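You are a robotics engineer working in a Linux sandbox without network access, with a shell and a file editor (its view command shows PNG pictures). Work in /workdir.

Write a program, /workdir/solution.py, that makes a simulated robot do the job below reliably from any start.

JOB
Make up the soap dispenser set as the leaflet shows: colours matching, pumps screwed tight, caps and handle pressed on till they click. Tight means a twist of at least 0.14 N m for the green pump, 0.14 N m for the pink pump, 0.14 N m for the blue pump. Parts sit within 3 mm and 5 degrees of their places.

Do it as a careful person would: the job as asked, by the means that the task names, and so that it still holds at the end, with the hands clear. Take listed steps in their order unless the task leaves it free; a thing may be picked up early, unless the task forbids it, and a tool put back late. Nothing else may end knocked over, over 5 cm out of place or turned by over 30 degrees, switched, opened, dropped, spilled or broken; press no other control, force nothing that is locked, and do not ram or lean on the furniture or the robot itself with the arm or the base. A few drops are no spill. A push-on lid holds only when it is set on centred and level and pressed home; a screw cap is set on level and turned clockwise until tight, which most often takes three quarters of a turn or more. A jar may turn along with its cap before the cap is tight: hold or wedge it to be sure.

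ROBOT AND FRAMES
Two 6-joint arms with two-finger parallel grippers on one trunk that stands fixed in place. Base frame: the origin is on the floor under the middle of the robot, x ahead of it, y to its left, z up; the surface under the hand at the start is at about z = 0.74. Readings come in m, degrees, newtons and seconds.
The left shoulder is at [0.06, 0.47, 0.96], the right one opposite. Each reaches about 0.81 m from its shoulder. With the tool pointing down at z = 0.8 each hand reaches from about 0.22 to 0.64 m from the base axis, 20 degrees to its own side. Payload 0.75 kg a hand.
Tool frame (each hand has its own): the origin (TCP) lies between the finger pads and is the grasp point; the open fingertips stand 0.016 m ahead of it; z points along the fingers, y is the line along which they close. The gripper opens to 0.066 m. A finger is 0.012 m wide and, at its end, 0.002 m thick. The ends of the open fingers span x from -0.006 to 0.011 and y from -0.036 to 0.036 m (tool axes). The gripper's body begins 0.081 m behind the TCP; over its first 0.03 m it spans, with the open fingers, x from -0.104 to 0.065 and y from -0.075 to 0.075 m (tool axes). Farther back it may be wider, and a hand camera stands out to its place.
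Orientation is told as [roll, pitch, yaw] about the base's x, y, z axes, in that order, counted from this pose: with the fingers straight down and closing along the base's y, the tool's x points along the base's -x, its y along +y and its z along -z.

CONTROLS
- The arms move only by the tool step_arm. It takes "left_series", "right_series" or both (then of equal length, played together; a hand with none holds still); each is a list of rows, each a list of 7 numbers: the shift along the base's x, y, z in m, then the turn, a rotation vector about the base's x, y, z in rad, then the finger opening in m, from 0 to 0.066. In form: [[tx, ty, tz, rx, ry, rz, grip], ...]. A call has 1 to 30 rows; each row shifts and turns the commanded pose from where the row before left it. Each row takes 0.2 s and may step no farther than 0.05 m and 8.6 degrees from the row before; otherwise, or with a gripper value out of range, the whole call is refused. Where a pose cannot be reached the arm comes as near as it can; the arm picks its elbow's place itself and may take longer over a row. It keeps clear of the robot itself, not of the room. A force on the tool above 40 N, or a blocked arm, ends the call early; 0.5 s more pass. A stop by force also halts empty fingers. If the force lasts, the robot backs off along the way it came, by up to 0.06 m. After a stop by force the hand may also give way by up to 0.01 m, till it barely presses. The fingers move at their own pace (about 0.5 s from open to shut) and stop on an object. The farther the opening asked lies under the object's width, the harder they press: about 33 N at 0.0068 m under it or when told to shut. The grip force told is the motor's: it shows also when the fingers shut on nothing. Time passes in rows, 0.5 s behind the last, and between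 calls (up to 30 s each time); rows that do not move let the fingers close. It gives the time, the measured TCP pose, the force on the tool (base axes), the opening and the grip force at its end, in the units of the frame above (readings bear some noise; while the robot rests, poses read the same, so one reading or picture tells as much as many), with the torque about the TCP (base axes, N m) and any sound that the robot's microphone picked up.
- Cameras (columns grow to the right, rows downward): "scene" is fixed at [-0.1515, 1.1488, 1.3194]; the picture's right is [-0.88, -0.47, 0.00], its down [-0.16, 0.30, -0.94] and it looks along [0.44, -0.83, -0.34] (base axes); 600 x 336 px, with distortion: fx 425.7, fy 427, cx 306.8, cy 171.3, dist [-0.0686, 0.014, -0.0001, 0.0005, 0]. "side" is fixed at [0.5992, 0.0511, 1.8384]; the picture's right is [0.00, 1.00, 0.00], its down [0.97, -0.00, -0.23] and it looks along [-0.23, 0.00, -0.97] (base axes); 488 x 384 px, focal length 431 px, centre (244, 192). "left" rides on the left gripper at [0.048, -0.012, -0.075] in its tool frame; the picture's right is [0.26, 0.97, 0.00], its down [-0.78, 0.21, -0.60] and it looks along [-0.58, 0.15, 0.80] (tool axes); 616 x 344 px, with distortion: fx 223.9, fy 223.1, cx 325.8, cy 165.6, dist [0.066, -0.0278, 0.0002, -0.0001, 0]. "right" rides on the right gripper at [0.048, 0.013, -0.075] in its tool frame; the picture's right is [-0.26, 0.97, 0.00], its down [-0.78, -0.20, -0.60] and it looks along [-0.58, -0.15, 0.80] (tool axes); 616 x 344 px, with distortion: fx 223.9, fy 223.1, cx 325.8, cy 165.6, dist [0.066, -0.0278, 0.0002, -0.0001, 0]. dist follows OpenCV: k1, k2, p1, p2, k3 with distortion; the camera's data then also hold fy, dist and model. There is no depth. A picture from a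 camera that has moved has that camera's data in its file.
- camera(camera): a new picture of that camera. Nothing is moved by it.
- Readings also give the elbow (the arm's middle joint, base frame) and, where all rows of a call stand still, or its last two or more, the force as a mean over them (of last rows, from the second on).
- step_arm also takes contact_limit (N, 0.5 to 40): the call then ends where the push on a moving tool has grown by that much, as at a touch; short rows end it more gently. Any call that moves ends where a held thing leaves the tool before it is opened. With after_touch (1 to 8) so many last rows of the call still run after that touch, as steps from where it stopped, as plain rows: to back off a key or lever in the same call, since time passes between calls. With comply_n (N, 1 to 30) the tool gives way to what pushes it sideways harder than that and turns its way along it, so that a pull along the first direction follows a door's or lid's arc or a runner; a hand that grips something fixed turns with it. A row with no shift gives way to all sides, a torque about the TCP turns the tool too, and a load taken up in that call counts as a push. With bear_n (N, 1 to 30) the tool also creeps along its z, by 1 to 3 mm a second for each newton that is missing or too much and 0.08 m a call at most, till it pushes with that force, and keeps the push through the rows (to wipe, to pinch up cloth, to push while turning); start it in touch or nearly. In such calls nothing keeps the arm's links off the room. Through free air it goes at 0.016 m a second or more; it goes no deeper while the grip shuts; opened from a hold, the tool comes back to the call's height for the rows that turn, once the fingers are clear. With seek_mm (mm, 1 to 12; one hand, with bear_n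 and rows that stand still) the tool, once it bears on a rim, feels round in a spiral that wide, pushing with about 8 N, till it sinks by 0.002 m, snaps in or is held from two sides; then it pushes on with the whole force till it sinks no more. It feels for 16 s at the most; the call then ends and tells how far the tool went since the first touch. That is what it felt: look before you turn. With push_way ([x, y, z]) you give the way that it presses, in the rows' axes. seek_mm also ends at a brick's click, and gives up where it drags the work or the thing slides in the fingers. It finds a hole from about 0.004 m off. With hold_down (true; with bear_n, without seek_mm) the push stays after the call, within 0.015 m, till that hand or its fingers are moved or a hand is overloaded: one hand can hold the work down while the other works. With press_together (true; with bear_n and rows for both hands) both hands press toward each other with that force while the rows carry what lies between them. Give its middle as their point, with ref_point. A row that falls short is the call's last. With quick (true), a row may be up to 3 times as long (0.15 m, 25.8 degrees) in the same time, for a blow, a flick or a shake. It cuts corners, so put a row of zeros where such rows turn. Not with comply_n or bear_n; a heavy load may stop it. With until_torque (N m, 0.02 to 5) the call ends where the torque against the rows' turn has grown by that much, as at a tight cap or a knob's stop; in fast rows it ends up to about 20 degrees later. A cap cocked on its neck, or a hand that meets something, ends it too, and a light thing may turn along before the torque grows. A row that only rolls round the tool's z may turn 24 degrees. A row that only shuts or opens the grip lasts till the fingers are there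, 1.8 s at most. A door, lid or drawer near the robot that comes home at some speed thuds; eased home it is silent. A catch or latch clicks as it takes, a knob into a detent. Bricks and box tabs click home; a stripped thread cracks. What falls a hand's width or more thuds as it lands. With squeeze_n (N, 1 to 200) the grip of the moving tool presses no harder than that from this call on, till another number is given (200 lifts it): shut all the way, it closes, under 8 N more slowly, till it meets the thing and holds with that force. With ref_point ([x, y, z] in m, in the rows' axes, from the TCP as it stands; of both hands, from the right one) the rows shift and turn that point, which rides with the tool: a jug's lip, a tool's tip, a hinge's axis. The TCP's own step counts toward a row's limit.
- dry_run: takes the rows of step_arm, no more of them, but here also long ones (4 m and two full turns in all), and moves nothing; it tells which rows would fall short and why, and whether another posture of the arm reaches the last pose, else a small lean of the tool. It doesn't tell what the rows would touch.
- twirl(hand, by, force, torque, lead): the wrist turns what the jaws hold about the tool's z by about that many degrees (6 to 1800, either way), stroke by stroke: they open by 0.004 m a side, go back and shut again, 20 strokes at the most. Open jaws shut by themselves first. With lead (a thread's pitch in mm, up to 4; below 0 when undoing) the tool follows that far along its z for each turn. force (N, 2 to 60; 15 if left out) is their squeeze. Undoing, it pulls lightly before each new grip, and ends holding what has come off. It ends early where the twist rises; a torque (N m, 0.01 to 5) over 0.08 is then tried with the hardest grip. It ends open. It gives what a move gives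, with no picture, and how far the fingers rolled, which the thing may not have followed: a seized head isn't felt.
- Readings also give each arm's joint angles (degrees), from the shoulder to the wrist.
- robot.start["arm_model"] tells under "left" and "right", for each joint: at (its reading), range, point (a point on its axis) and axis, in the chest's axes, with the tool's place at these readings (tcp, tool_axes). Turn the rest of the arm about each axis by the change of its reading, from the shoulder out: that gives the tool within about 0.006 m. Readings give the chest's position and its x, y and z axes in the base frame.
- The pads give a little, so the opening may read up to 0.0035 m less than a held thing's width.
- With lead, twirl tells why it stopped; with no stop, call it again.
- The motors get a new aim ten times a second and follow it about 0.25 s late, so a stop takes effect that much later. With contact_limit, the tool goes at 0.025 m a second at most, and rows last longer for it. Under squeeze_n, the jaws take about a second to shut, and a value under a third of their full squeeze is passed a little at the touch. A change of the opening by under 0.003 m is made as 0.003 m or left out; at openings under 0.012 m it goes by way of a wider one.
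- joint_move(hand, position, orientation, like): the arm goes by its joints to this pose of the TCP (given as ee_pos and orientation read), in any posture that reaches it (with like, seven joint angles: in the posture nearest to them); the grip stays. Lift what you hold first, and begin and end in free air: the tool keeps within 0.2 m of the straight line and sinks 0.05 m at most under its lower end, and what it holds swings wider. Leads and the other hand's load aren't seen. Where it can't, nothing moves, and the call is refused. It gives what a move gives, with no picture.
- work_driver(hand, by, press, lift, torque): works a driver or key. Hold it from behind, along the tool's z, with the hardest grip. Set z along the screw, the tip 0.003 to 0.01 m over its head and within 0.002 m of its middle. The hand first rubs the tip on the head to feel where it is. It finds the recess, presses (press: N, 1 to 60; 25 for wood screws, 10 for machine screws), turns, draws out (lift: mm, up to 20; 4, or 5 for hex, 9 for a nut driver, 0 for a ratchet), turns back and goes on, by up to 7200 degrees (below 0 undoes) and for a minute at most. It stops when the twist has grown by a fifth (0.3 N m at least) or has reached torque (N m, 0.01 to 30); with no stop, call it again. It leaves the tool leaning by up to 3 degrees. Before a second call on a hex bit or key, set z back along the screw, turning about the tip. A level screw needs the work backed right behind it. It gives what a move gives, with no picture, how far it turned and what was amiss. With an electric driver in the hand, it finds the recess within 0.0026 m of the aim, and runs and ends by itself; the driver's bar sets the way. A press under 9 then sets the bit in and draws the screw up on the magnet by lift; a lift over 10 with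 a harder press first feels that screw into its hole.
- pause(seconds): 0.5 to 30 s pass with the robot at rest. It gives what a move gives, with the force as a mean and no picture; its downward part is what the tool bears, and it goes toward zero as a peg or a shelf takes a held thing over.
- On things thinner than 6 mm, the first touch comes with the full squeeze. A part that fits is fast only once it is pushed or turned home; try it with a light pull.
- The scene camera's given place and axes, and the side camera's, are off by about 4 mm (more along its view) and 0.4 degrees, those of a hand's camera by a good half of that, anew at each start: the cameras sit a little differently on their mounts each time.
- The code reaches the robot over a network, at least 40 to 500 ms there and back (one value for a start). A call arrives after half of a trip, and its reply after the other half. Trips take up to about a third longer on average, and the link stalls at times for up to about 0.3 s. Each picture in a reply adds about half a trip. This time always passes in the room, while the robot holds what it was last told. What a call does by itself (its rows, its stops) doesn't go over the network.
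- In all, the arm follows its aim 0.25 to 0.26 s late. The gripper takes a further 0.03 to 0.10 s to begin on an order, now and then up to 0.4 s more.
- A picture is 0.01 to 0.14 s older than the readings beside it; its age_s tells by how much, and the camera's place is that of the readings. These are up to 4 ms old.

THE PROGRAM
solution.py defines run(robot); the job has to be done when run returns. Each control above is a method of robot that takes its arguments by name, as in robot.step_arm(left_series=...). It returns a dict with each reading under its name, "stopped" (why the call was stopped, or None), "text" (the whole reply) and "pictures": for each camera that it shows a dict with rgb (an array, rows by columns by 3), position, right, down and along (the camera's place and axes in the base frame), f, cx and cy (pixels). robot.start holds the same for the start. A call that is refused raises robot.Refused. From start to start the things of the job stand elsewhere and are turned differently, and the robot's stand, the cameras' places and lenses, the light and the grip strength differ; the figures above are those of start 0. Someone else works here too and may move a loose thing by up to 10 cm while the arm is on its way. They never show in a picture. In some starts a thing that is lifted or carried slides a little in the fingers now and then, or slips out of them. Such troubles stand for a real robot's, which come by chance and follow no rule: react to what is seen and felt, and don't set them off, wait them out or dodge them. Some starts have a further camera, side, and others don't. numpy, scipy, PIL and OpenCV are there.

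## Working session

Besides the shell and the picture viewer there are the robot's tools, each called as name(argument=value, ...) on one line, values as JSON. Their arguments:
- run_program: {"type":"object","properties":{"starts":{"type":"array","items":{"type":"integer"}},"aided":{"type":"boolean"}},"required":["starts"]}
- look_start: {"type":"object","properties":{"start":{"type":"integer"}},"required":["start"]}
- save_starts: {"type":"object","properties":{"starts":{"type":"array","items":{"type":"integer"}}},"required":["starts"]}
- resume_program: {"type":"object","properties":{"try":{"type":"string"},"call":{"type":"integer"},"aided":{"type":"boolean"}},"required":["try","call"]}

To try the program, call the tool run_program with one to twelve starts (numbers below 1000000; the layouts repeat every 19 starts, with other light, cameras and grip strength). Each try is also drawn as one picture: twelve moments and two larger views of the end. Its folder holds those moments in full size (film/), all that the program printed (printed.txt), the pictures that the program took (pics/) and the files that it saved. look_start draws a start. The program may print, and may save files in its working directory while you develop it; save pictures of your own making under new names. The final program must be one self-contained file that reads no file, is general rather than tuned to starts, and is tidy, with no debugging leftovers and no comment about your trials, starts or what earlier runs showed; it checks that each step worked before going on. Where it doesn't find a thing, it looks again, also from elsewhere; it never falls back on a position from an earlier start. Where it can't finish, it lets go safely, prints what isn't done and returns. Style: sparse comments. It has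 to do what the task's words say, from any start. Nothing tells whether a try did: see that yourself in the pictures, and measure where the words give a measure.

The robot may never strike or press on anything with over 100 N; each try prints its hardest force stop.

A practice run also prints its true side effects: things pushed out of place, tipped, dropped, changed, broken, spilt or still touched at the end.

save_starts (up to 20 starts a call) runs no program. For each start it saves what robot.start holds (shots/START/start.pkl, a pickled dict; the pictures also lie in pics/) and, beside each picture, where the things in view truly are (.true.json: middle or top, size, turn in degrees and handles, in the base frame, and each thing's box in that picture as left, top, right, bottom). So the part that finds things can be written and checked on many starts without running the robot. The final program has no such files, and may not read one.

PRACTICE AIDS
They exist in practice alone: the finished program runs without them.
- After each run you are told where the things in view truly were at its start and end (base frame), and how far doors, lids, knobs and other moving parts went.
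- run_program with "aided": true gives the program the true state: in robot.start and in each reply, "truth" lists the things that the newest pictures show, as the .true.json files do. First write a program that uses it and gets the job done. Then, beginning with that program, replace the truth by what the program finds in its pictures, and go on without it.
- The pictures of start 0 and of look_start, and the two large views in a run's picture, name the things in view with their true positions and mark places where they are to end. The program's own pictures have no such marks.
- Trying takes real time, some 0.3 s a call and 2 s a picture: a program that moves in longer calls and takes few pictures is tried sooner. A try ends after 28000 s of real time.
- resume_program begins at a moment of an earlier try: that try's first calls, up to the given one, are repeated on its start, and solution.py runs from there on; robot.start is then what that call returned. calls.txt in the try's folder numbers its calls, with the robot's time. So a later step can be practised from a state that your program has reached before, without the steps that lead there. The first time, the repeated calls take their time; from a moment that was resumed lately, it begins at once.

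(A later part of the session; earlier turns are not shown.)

```bash
cd /workdir; ls; wc -l dev/*.py; cat dev/p9_job.py
```

```text
build.sh
cams.pkl
ck.py
dev
dev_025
dev_027
dev_028
dev_030
dev_032
dev_036
dev_038
dev_041
e1.py
e2.py
e3.py
ed.py
final.py
final_038.py
ja.pkl
ja.py
ja2.py
k0.py
ks.py
ksall.sh
lg.sh
lib.py
lo.sh
m1.png
m2.png
mont.py
mounts.pkl
off.py
old
pics
plot.py
rp.py
runs
shots
solution.py
start0
t1.py
t10.py
t11.py
t12.py
t13.py
t14.py
t15.py
t2.py
t20.py
t21.py
t22.py
t23.py
t24.py
t25.py
t26.py
t27.py
t28.py
t29.py
t3.py
t30.py
t31.py
t32.py
t32b.py
t33.py
t34.py
t35.py
t36.py
t37.py
t38.py
t38b.py
t39.py
t4.py
t40.py
t41.py
t42.py
t43.py
t44.py
t45.py
t46.py
t47.py
t48.py
t49.py
t5.py
t50.py
t51.py
t52.py
t53.py
t54.py
t55.py
t56.py
t57.py
t58.py
t59.py
t6.py
t60.py
t61.py
t62.py
t63.py
t64.py
t65.py
t66.py
t7.py
t8.py
t9.py
tr.py
tt.py
v0.py
viz.py
    32 dev/base0.py
    28 dev/kin0.py
   188 dev/p1_kin.py
   113 dev/p2_arm.py
    99 dev/p3_shape.py
   108 dev/p4_parts.py
   214 dev/p5_view.py
   363 dev/p6_world.py
   177 dev/p7_move.py
    34 dev/p8_dbg.py
   514 dev/p9_job.py
   443 dev/p9z_steps.py
     3 dev/x1.py
    21 dev/x2.py
    16 dev/x3.py
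     9 dev/x4.py
    35 dev/x5.py
    11 dev/x_common.py
     8 dev/xc.py
  2416 total


# ---------------------------------------------------------------- finding

HEADINGS = np.arange(24) * 15 * DEG
# Survey views: the point looked at (y toward the hand's own side), heading and tilt.
VIEWS = [(0.44, 0.06, -30, 0), (0.64, 0.22, -5, 6), (0.4, 0.33, 0, 0), (0.32, 0.1, -50, -5), (0.5, 0.36, 60, 0), (0.52, 0.5, 0, 0)]


def well_seen(seen, thing, share=0.5):
    due, met = seen[thing]
    return met >= max(share * thing.typical * due, 8)


def with_load(seen, thing):
    """The tally for a thing together with all that rides on it."""
    return np.sum([seen[other] for other in seen if other.rides_on(thing)], 0)


class Finder(Mover):
    """Takes the hands' cameras to where they are needed."""

    def __init__(self, world):
        super().__init__(world)
        self.missing, self.shots = {}, []

    def visit(self, hand, T, opening=None):
        """Travel, after sending the other hand home if it is in the way."""
        q = hand.solve(T)
        if q is not None and self.clearance(hand, [q], [], sinks=(0, -0.04))[0] > 0.04:
            with suppress(Trouble):
                return self.travel(hand, T, opening)
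        self.park(self.other(hand))
        self.travel(hand, T, opening)

    def overview(self, views):
        """Pictures of the whole board from the free hands."""
        shots = []
        for hand, (x, y, yaw, tilt) in itertools.product(self.world.hands, views):
            if not self.held(hand):
                with suppress(Trouble):
                    self.visit(hand, self.gaze(hand, np.array([x, hand.sign * y, 0.75]), 0.44, hand.sign * yaw * DEG, tilt * DEG), OPEN)
                    shots.append(self.world.shoot(hand))
        if not shots:
            raise Trouble("no hand gets a view of the board")
        return shots

    def survey(self):
        world = self.world
        fresh = world.belief.x.copy(), world.belief.P.copy()
        for hand in world.hands:
            self.park(hand)
        for count in (3, 6, 4, 6):
            self.shots = self.overview(VIEWS[:count])
            if world.take_stock(self.shots):
                break
            for thing in world.things:
                thing.forget()
            world.belief.x, world.belief.P = map(np.copy, fresh)
        else:
            raise NotFound("the board with the carrier was not found")
        self.surround = [(solid, world.board.place() @ solid.place) for solid in surround_solids()]
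        for thing in (*world.bottles.values(), *world.caps.values()):
            self.scout(thing, self.shots)

    def check_board(self):
        """The board may have been shifted with all that is on it."""
        world, before = self.world, self.world.board.place()
        for _ in range(3):
            shots = self.overview(VIEWS[:3])
            if world.shows_board(shots):
                break
            if world.refind_board(shots):
                shift = world.board.place() @ inv(before)
                dbg('BOARD MOVED', between(before, world.board.place()) / spread(1, 1))  # DBG
                self.missing, self.shots = {thing: [shift @ T for T in guesses] for thing, guesses in self.missing.items()}, shots
                self.missing.pop(world.carrier, None)
                break
        else:
            raise NotFound("the board was not found")
        self.missing.pop(world.board, None)

    def look(self, *hands):
        """Take pictures, update the belief and note the loose parts that are not where they were."""
        world, board, carrier = self.world, self.world.board, self.world.carrier
        self.shots, kept = [world.shoot(hand) for hand in hands], (world.belief.x, world.belief.P)
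        seen = world.fit(self.shots)
        due, met = with_load(seen, board)
        if seen[board][0] > 60 and met < 0.3 * due:
            dbg('MISSING board')  # DBG
            (world.belief.x, world.belief.P), self.missing[board] = kept, []
            raise Trouble("the board has been moved")
        tallies = [(thing, *seen[thing], 24, 0.28) for thing in seen if thing.kind not in ("ticket", "carrier")]
        tallies += [(carrier, *seen[carrier], 60, 0.6), (carrier, *with_load(seen, carrier), 60, 0.3)]
        for thing, due, met, enough, share in tallies:
            if thing.parent is board and due > enough and met < share * thing.typical * due:
                dbg('MISSING', thing.name)  # DBG
                self.missing[thing] = [thing.place()]
        if carrier in self.missing:
            raise Trouble("the carrier has been moved")
        return seen

    def find_missing(self):
        if self.missing:
            self.check_board()
        for thing, guesses in list(self.missing.items()):
            self.scout(thing, self.shots, guesses)
            if thing is self.world.carrier and norm((thing.place() - guesses[0])[:3, 3]) < 4 * MM:
                thing.typical *= 0.7
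            dbg_truth(self.world, thing)  # DBG
            del self.missing[thing]

    def visible(self, view, camera, points, placed):
        eye = camera[:3, 3]
        _, depth = cast(placed, eye, unit(points - eye))
        in_view = sample(cv2.erode(view.clear, np.ones((17, 17))), view.project(camera, points))
        return (depth > norm(points - eye) - 5 * MM) * in_view

    def scout(self, thing, shots, guesses=()):
        """Look for a part, each time from where most of the unseen ground shows, and first round the guessed poses."""
        world = self.world
        grid = np.mgrid[-0.13:0.3:0.03, -0.6:0.6:0.03, 0.02:0.03].reshape(3, -1).T
        odds = np.where(np.abs(grid - (0.075, 0, 0)) < (0.18, 0.45, 1), 1, 0.2).min(1)
        spots = apply(world.board.place(), grid)
        odds = 0.01 * odds + sum(np.exp(-(norm(spots[:, :2] - T[:2, 3]) / 0.12) ** 2) for T in guesses)
        for _ in range(10):
            if any(world.locate(thing, shots[-count:], guesses) for count in (12, 2)[:(len(shots) + 1) // 2]):
                return
            thing.forget()
            placed, options = world.placed(), []
            unseen = odds * 0.15 ** sum(self.visible(shot.view, shot.camera, spots, placed) for shot in shots)
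            for spot in self.random.choice(spots, 150, p=unseen / unseen.sum()):
                hand = world.hands[int(spot[1] < self.random.normal(0, 0.08))]
                T = self.gaze(hand, spot, *self.random.uniform((0.3, -2, -0.4), (0.45, 2, 0.6)))
                if T[2, 3] > 0.99 and not self.held(hand) and hand.solve(T, 4 * DEG) is not None:
                    options.append((unseen @ self.visible(hand.open_view, T @ hand.mount, spots, placed), hand, T))
            for _, hand, T in sorted(options, key=lambda option: -option[0])[:6]:
                try:
                    self.visit(hand, T, OPEN)
                except Trouble:
                    continue
                shots.append(world.shoot(hand))
                world.fit(shots[-1:])
                break
        raise NotFound(f"the {thing.name} was not found")

    def watch(self, hand, targets, sink=0.0, crosswise=False):
        """Bring a free hand's camera to where it sees the targets from the side, clear of the other's way down."""
        other, obstacles, options = self.other(hand), self.obstacles(hand), []
        gap = other.width / 2 / MM
        fingers = [Box("none", (-12, 14), (s * gap, s * (gap + 14)), (-76, 14)) for s in (1, -1)]
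        placed = self.world.placed() + [(None, box, other.place() @ box.place) for box in fingers]
        middle = targets.mean(0)
        last_sight = crosswise * unit((apply(hand.place(), hand.mount[:3, 3]) - middle)[:2])
        views = itertools.product((0.2, 0.25, 0.31, 0.38), HEADINGS, (25 * DEG, 42 * DEG))
        for T in [hand.place()] + [self.gaze(hand, middle, *view) for view in views]:
            q, camera = hand.solve(T, 3 * DEG), T @ hand.mount
            if q is not None and self.clearance(hand, [q], obstacles, OPEN, sinks=(0, sink))[0] > 0.035:
                way, sight = self.length(q, hand.q), camera[:3, 3] - middle
                share = self.visible(hand.open_view, camera, targets, placed).mean() * (1 - (unit(sight[:2]) @ last_sight) ** 2)
                options.append((norm(sight) + 0.1 * unit(sight)[2] - 0.5 * share + 0.05 * way + 0.02 * (way > MM), T))
        for _, T in sorted(options, key=lambda option: option[0])[:4]:
            with suppress(Trouble):
                return self.travel(hand, T, OPEN)


# ---------------------------------------------------------------- picking and carrying

# How far a part is drawn up from where it stands, and from how high over its seat it is let down.
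LIFT = {"bottle": 0.04, "pump": 0.088, "cap": 0.04, "ticket": 0.025, "handle": 0.04}
HOVER = {"bottle": 0.045, "pump": 0.108, "cap": 0.05, "ticket": 0.035, "handle": 0.045}
# Where a round part may be gripped: the cost, the height and the thickness there (mm).
HOLDS = {"bottle": [(0, 95.5, 33.6), (140, 55, 49.4)],
         "pump": [(0, 3.7, 40.6)],
         "cap": [(0, 12, 35.6), (35, 21, 35.6), (90, 28, 35.6)]}
DRAG_OPENING = 0.045
TURNS = [turn(EZ, angle) for angle in HEADINGS]
SPOTS = np.mgrid[-0.06:0.2:0.015, -0.4:0.4:0.015, 0:1].reshape(3, -1).T
# The tool's pose in the part's own frame, how thick the part is there, and how wide the jaws come.
Grasp = namedtuple("Grasp", "tool thick wide")
Family = namedtuple("Family", "cost grasps")


def grasp(spot, thick, yaw, tilt, roll=0):
    """From millimetres and degrees. The fingertips reach down to the spot and no lower."""
    axes = facing(yaw * DEG, tilt * DEG)
    pinch = pose(-EZ * ((FINGER[0][:4] - PINCH) @ axes[2]).min(), axes)
    tool = pose(np.array(spot) * MM, about_y(roll * DEG)) @ pinch @ pose(-PINCH)
    return Grasp(tool, thick * MM, min((thick + 21) * MM, OPEN))


def grasp_families(kind, skew):
    """Grasps that differ only by the part's symmetry, the cheapest first. A skew in degrees gives those in between."""
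    if kind == "ticket":
        return [Family(3 * (tilt - 15), [grasp((0, side * 27, 34.5), 3, -side * 90, tilt)])
                for tilt in range(15, 40, 3) for side in (1, -1)]
    if kind == "handle":
        return ([Family(tilt, [grasp((0, 0, 168), 17.6, yaw, tilt + skew)]) for tilt in range(0, 49, 8) for yaw in (90, -90)]
                + [Family(80 + abs(tilt), [grasp((-side * 6.3, 0, 180.5), 17.6, yaw, tilt + skew, side * 90)])
                   for tilt in (0, 15, -15, 30, -30, 45) for yaw in (90, -90) for side in (1, -1)])
    tilts = (0, 5, 12, 22, 30, -15, 38, 45, 52, -28, 60, 75, -45, 90, 105, 120, 135) + (150, -135) * (kind == "cap")
    choices = sorted((cost + max(tilt, -2 * tilt), height, thick, tilt + skew) for cost, height, thick in HOLDS[kind] for tilt in tilts)
    return [Family(cost, [grasp((0, 0, height), thick, yaw + 2 * skew, tilt) for yaw in HEADINGS / DEG])
            for cost, height, thick, tilt in choices]


def give(thing):
    """How a part moves as it is gripped: for the sake of reach, the ticket is tipped toward the robot in its stand."""
    return pose(EX * 2 * MM, about_y(-7 * DEG)) if thing.kind == "ticket" else pose()


def leading_corner(G):
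    """The ticket's lower corner that is farther from the grasp G."""
    return -np.sign(G[1, 3]) * 34.8 * MM * EY


def attitude(thing, G):
    """How a part in the grasp G is turned to be set in: the ticket corner first, a round one with the jaws along y."""
    if thing.kind == "ticket":
        angle = np.clip(np.pi - lean(G) - 12 * DEG, 13 * DEG, 24 * DEG)
        return pose(leading_corner(G)) @ turn(EX, np.sign(G[1, 3]) * angle) @ pose(-leading_corner(G))
    return turn(EZ, np.arctan2(G[0, 1], G[1, 1]) if thing.kind in ROUND else 0)


class Handler(Finder):
    """Chooses grasps, picks parts up, carries them and sets them down."""

    def __init__(self, world):
        super().__init__(world)
        self.taken_from, self.taken_width = {}, {}
        self.attempt = 0  # choices grow more random with each failed attempt at a step

    def ease(self, hand, start, T, obstacles, width, strict=True):
        """How awkward it is to come straight from start to T; infinite where it cannot be done."""
        postures = []
        for share in (1, 1 / 3, 0):
            postures.append(hand.solve(T + share * (start - T), 2.5 * DEG * strict))
            if postures[-1] is None or np.abs(postures[0] - postures[-1]).max() > 60 * DEG:
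                return np.inf
        room = self.clearance(hand, postures, obstacles, width, sinks=()).min() / MM
        if room < (0 if strict else -4):
            return np.inf
        bend = min(q[2] for q in postures) / DEG
        wrist = np.abs(postures[-1][[3, 5]]).sum() / DEG
        return 2 * max(0, 10 - room) + 8 * max(0, 4 - room) + 0.6 * max(0, 58 - bend) + 2 * max(0, 36 - bend) + 0.05 * wrist

    def way_out(self, hand, thing, now, grip, obstacles):
        """Whether the hand can take the part away from now upward, or back along its fingers."""
        T, cargo = raised(now @ grip.tool, LIFT[thing.kind]), apply(inv(grip.tool), thing.skin)
        for way in (EZ, unit(EZ - T[:3, 2]), -T[:3, 2]):
            postures = [hand.solve(pose(way * far) @ T) for far in np.arange(1, 9) * 0.015]
            postures = [q for q in postures if q is not None]
            if len(postures) > 2 and self.clearance(hand, postures, obstacles, grip.wide, cargo, ()).min() > 7 * MM:
                return True
        return False

    def grasps(self, thing, now):
        """For each family and hand, the easiest grasp that gets the part away from now, with both costs."""
        itself, now = [(solid, now @ solid.place) for solid in thing.solids], now @ give(thing)
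        for family, hand in itertools.product(grasp_families(thing.kind, 3 * self.attempt % 8), self.world.hands):
            around, costs = self.obstacles(hand, [thing]), []
            for grip in family.grasps:
                T = now @ grip.tool
                cost = self.ease(hand, drawn_back(T, LIFT[thing.kind]), T, around + itself, grip.wide)
                costs.append(cost + 60 * abs(T[2, 1]) + self.random.uniform(0, 10 * self.attempt))
            for index in np.argsort(costs)[:np.isfinite(costs).sum()]:
                if self.way_out(hand, thing, now, family.grasps[index], around):
                    yield family.cost, family.cost + costs[index], hand, family.grasps[index]
                    break

    def plan(self, thing, grasps, goals):
        """The hand and grasp that take the part to one of the goals most easily, or None."""
        best, choice = np.inf, None
        for least, cost, hand, grip in grasps:
            if least >= best:
                break
            around = self.obstacles(hand, [thing])
            for goal in goals if cost < best else []:
                T = goal @ attitude(thing, grip.tool) @ grip.tool
                total = cost + self.ease(hand, raised(T, HOVER[thing.kind]), T, around, min(grip.thick * 1.4, 0.06))
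                if total < best:
                    best, choice = total, (hand, grip)
        if choice: dbg('plan', thing.name, round(best), choice[0].side, 'tilt', round(180 - lean(choice[1].tool) / DEG), 'body' * (choice[1].thick > .045))  # DBG
        return choice

    def room(self, thing, points):
        """How far points in the board's frame are from all that stands on it, but for this part."""
        return np.min([solid.distance(apply(inv(T) @ self.world.board.place(), points))
                       for owner, solid, T in self.world.placed() if owner is not thing and solid.stuff != "board"], 0)

    def clearings(self, thing):
        """Free spots on the board, first those that both hands reach best."""
        world, chosen, free = self.world, [], self.room(thing, SPOTS + EZ * 0.025) > 0.055
        far = np.max([norm(apply(world.board.place(), SPOTS) - hand.chain.shoulder) for hand in world.hands], 0)
        for index in np.argsort(far):
            if free[index] and all(norm(SPOTS[index] - spot) > 0.12 for spot in chosen):
                chosen.append(SPOTS[index])
        return chosen

    def stands(self, thing):
        """Places on the board to set a part down; each lists the poses that come to the same."""
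        if thing.kind == "ticket":
            return [[pose(np.r_[TICKET_STAND, 0] * MM)]]
        if thing.kind == "pump":
            spots = np.array([(RACK_X, y, RACK_TOP) for y in RACK_Y]) * MM
            return [[pose(spot) @ T for T in TURNS] for spot in spots[self.room(thing, spots + EZ * 0.025) > 0.02]]
        lying = pose(-EX * thing.skin[:, 2].max() / 2) @ RESTS[thing.kind][0][0]
        if thing.kind == "handle":
            poses = np.array([pose(spot) @ T @ lying for spot in SPOTS[::5] for T in TURNS[::6]])
            points, slab = np.array([apply(T, thing.skin) for T in poses]), self.world.board.solids[0]
            on_board = slab.distance(points * (1, 1, 0) - slab.place[:3, 3]).max(1) < MM
            merit = np.minimum(self.room(thing, points).min(1) * on_board, 0.04) - 0.02 * norm((poses - thing.local)[:, :3, 3])
            return [[poses[index]] for index in np.argsort(-merit)[:60] if merit[index] > 0.008]
        spots = self.clearings(thing)
        return ([[pose(spot) @ T for T in TURNS] for spot in spots[:5]]
                + [[pose(spot) @ T @ lying @ roll for roll in TURNS[::12]] for spot in spots[:4] for T in TURNS[::3]])

    def set_down(self, hand, thing, stand):
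        board = self.world.board
        goal = self.carry(hand, thing, board, stand)
        self.align(hand, thing, raised(goal, LIFT[thing.kind]), 1.5 * MM)
        self.line(hand, self.tool_for(hand, thing, raised(goal, -2 * MM)), 4 * MM)
        self.release(hand, thing, board)
        self.world.lay(thing, min(stand, key=lambda T: norm(between(board.place() @ T, goal))), 3)

    def put_away(self, hand, thing):
        """Lower a part that may hang by its very top on to a free spot, or else on to what is below, and let go."""
        board = self.world.board
        slid = apply(thing.place(), thing.skin)[:, 2].max() - apply(hand.place(), PINCH)[2]
        thing.put(hand, inv(hand.place()) @ raised(thing.place(), -slid), np.zeros(6))
        points = apply(thing.place(), thing.skin)
        foot = np.r_[points.mean(0)[:2], points[:, 2].min() - 0.02]
        for spot in self.clearings(thing):
            with suppress(Trouble):
                self.visit(hand, self.within_reach(hand, pose(apply(board.place(), spot) - foot) @ hand.place()))
                break
        height = apply(inv(board.place()) @ thing.place(), thing.skin)[:, 2].min() + slid
        self.line(hand, self.within_reach(hand, raised(hand.place(), -height)), 4 * MM, contact_limit=8)
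        self.release(hand, thing, board)
        self.lose(thing)

    def lose(self, thing):
        """Note that a part has to be looked for: where it last was, where it came from and where it belongs."""
        parent, seat = self.world.seat(thing)
        self.missing[thing], self.shots = [thing.place(), self.taken_from[thing], parent.place() @ seat], []
        thing.forget()

    def stage(self, thing, goals):
        """Shift a part to a place from which a hand can take it to one of the goals, or clear the way to it."""
        world, handle = self.world, self.world.handle
        grasps = list(self.grasps(thing, thing.place()))
        for stand in self.stands(thing):
            stops = [world.board.place() @ T for T in stand]
            if self.plan(thing, grasps, stops) and self.plan(thing, self.grasps(thing, stops[0]), goals):
                return self.set_down(self.pick(thing, stops), thing, stand)
        if thing.kind == "cap" and lean(thing.place()) < 20 * DEG and (drag := self.plan_drag(thing)):
            return self.drag(thing, *drag)
        upright = handle.parent is world.board and lean(handle.place()) < 45 * DEG
        if thing is handle or not upright or norm((thing.place() - handle.place())[:2, 3]) > 0.22:
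            raise Trouble(f"no hand can bring the {thing.name} to its place")
        self.stage(handle, [raised(world.carrier.place() @ T, FLOOR) for T in TURNS[::12]])

    def plan_drag(self, cap):
        """For a cap under or close by the rack: a hand, any grasp that there is room for and a level way out; or None."""
        spot = cap.place()[:3, 3]
        hand, between_rows = self.nearest(spot), finger_points(DRAG_OPENING) - EZ * 6 * MM
        around = self.obstacles(hand)

        def drag(yaw, tilt, roll, short, height, far, aside):
            pinch = turn(EZ, yaw * DEG) @ pose(np.array([-short, 0, height]) * MM) @ turn(EX, roll * DEG)
            return pinch @ grasp((0, 0, 0), 0, 0, tilt).tool, about_z((yaw + aside) * DEG)[:, 0] * far * MM

        def room(choice):
            G, way = drag(*choice)
            postures = list(itertools.takewhile(lambda q: q is not None,
                                                (hand.solve(pose(at) @ G, 2 * DEG) for at in np.linspace(spot, spot + way, 6))))
            if len(postures) < 6 or np.abs(np.diff(postures, axis=0)).max() > 25 * DEG or norm(way) < 0.02:
                return -np.inf
            path = apply(inv(self.world.board.place()), np.linspace(spot + way / 4, spot + way, 4))
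            beside, above = self.room(cap, np.array([path + EZ * 0.02, path + EZ * RACK_TOP * MM]))
            gaps = self.clearance(hand, postures, around, DRAG_OPENING, between_rows, ())
            return min(*gaps, gaps[-1] - 4 * MM, *beside - 0.016, above[-1] - 0.026, 0.23 - path[-1, 0])

        bounds = (-360, -30, -25, -7, 8, -120, -30), (360, 70, 25, 7, 24, 120, 30)
        choices = self.random.uniform(*bounds, (2000, 7))
        for stride in np.outer((1.5, 1, 0.7, 0.5, 0.3, 0), (8, 4, 4, 2, 3, 6, 6)):
            best = sorted(choices, key=room)[-20:]
            choices = np.clip(best + [self.random.normal(old, stride) for old in best * 12], *bounds)
        dbg('drag', round(room(best[-1]) / MM, 1), 'tilt', round(best[-1][1]), best[-1])  # DBG
        return (hand, *drag(*best[-1])) if room(best[-1]) > -1.5 * MM else None

    def drag(self, cap, hand, G, way):
        self.visit(hand, pose(cap.place()[:3, 3] + way) @ G, DRAG_OPENING)
        cap.loosen(spread((1.5, 1.5, 0), 0))
        if well_seen(self.look(hand), cap):
            T = pose(cap.place()[:3, 3]) @ G
            for share in (1, 0.5, 0):
                self.settle(hand, pose(way * share) @ T, 1.5 * MM, PINCH, 4)
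            hand.grip(0)
            dbg('dragging', hand.width, hand.reading('wrist_force'))  # DBG
            self.line(hand, pose(way + EZ * MM) @ T, 4 * MM)
            hand.grip(0.058)
            self.withdraw(hand, 0.04)
        self.missing[cap], self.shots = [pose(way) @ cap.place(), cap.place()], []

    def pick(self, thing, goals):
        """Take a part with a grasp that suits one of the goals, and lift it. Returns the hand."""
        higher = 0.0
        for attempt in range(7):
            self.find_missing()
            choice = self.plan(thing, self.grasps(thing, thing.place()), goals)
            if not choice:
                self.stage(thing, goals)
                continue
            hand, (G, thick, wide) = choice
            self.visit(hand, drawn_back(thing.place() @ give(thing) @ G, min(LIFT[thing.kind], 0.036)), wide)
            thing.loosen(spread((1.5, 1.5, 0), 0), pose(thing.place()[:3, 3]))
            share = 0.85 if thing.kind == "cap" and not attempt else 0.5
            if not well_seen(self.look(hand), thing, share) and thing.kind != "ticket":
                self.missing[thing] = [thing.place()]
            dbg_truth(self.world, thing)  # DBG
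            if self.missing:
                continue
            T = raised(thing.place() @ give(thing) @ G, higher)
            self.settle(hand, drawn_back(T, 0.016), 2.5 * MM, PINCH, 2)
            self.settle(hand, T, MM, PINCH, 6)
            hand.grip(0)
            dbg('gripped', thing.name, hand.width, hand.reading('gripper_force'), between(T, hand.place()) / spread(1, 1))  # DBG
            if not max(thick - 5.5 * MM, 0.7 * MM) < hand.width < thick + 2 * MM:
                higher += 1.5 * MM * np.sign(hand.width - thick)
                hand.grip(wide)
                self.withdraw(hand, 0.04)
                self.missing[thing], self.shots = [thing.place()], []
                continue
            self.taken_from[thing], self.taken_width[thing] = thing.place(), hand.width
            thing.attach(hand)
            thing.local = thing.local @ give(thing)
            thing.local[1, 3] -= apply(thing.local @ G, PINCH)[1]
            thing.loosen(spread(0.6, 1), hand.place() @ pose(PINCH))
            self.line(hand, raised(T, LIFT[thing.kind]))
            self.check_hold(hand)
            return hand
        raise Trouble(f"the {thing.name} could not be gripped")

    def check_hold(self, hand):
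        thing = self.held(hand)
        if thing and hand.width < 0.7 * MM:
            self.lose(thing)
            raise Trouble(f"the {thing.name} slipped out of the hand")
        if thing and hand.width < self.taken_width[thing] - 12 * MM:
            self.put_away(hand, thing)
            raise Trouble(f"the {thing.name} slid far in the fingers")

    def carry(self, hand, thing, parent, poses):
        """Bring the held part over the handiest of these poses on the parent; returns that pose as measured there."""
        G, around, hover = inv(thing.place()) @ hand.place(), self.obstacles(hand), HOVER[thing.kind]
        poses = poses @ attitude(thing, G)
        costs = [self.ease(hand, raised(T, hover), T, around, min(hand.width * 1.5, 0.06), False) for T in parent.place() @ poses @ G]
        if not np.isfinite(min(costs)):
            raise Trouble(f"the {thing.name} cannot be set down in this grasp")
        local = poses[np.argmin(costs)]
        self.visit(hand, raised(parent.place() @ local @ G, hover))
        foot = thing.skin[thing.skin[:, 2] < 10 * MM]
        targets = np.vstack([apply(T, foot) for T in (thing.place(), raised(thing.place(), -hover / 2))])
        self.watch(self.other(hand), targets, hover)
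        self.measure(hand, thing, 2.5, 1 if thing.kind == "cap" and not self.attempt else 4)
        if thing.kind == "handle" and parent is self.world.carrier:
            self.watch(self.other(hand), targets, hover, True)
            self.look(self.other(hand))
            dbg_truth(self.world, thing)  # DBG
        return parent.place() @ local

    def measure(self, hand, thing, shift, angle):
        """See how the part sits in the fingers; it may have slid by so many millimetres and degrees."""
        self.check_hold(hand)
        self.stir()
        sway = np.array([0.15, 1, 0.12] if thing.kind == "ticket" else [0.5, 1, 0.5])
        pinch = hand.place() @ pose(PINCH)
        swung = [pose(PINCH) @ turn(EY, swing * DEG) @ inv(pinch) @ thing.place() for swing in range(-30, 31, 15)]
        thing.loosen(spread((shift, 0.2, shift), angle * sway), pinch)
        seen = self.look(*self.world.hands)
        if not well_seen(seen, thing, 0.6):
            seen = self.world.best_fit(thing, self.shots, swung, spread((6, 0.5, 6), 8 * sway), pinch)
        dbg_truth(self.world, thing, self.world.carrier)  # DBG
        if not well_seen(seen, thing):
            raise Trouble(f"the {thing.name} does not show in the fingers")

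    def stir(self):
        """The carrier stands loose, and the bottles have play in it."""
        carrier = self.world.carrier
        carrier.loosen(spread((2, 2, 0), (0, 0, 0.8)))
        for bottle in self.world.bottles.values():
            if bottle.parent is carrier:
                bottle.put(carrier, bottle.local, spread((0.25, 0.25, 0.1), (0.2, 0.2, 0)))

    def tool_for(self, hand, thing, T):
        """The tool pose that brings the held part to T."""
        return T @ inv(thing.place()) @ hand.place()

    def align(self, hand, thing, T, tolerance, point=np.zeros(3)):
        self.settle(hand, self.tool_for(hand, thing, T), tolerance, apply(inv(hand.place()) @ thing.place(), point))

    def withdraw(self, hand, rise):
        self.line(hand, self.within_reach(hand, (raised if self.held(hand) else drawn_back)(hand.place(), rise)))

    def release(self, hand, thing, parent, rise=0.04):
        """Open as wide as there is room for, since a fingertip that brushes a thin cap can hook it."""
        hand.relax()
        around = self.obstacles(hand)
        thing.attach(parent)
        widths = np.minimum(hand.width + np.arange(24, 8, -3) * MM, OPEN)
        hand.grip(max(widths, key=lambda width: min(self.clearance(hand, [hand.q], around, width, sinks=())[0], 2 * MM) + 0.05 * width))
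        self.withdraw(hand, rise)
        thing.loosen(spread(1.5, 2))
```

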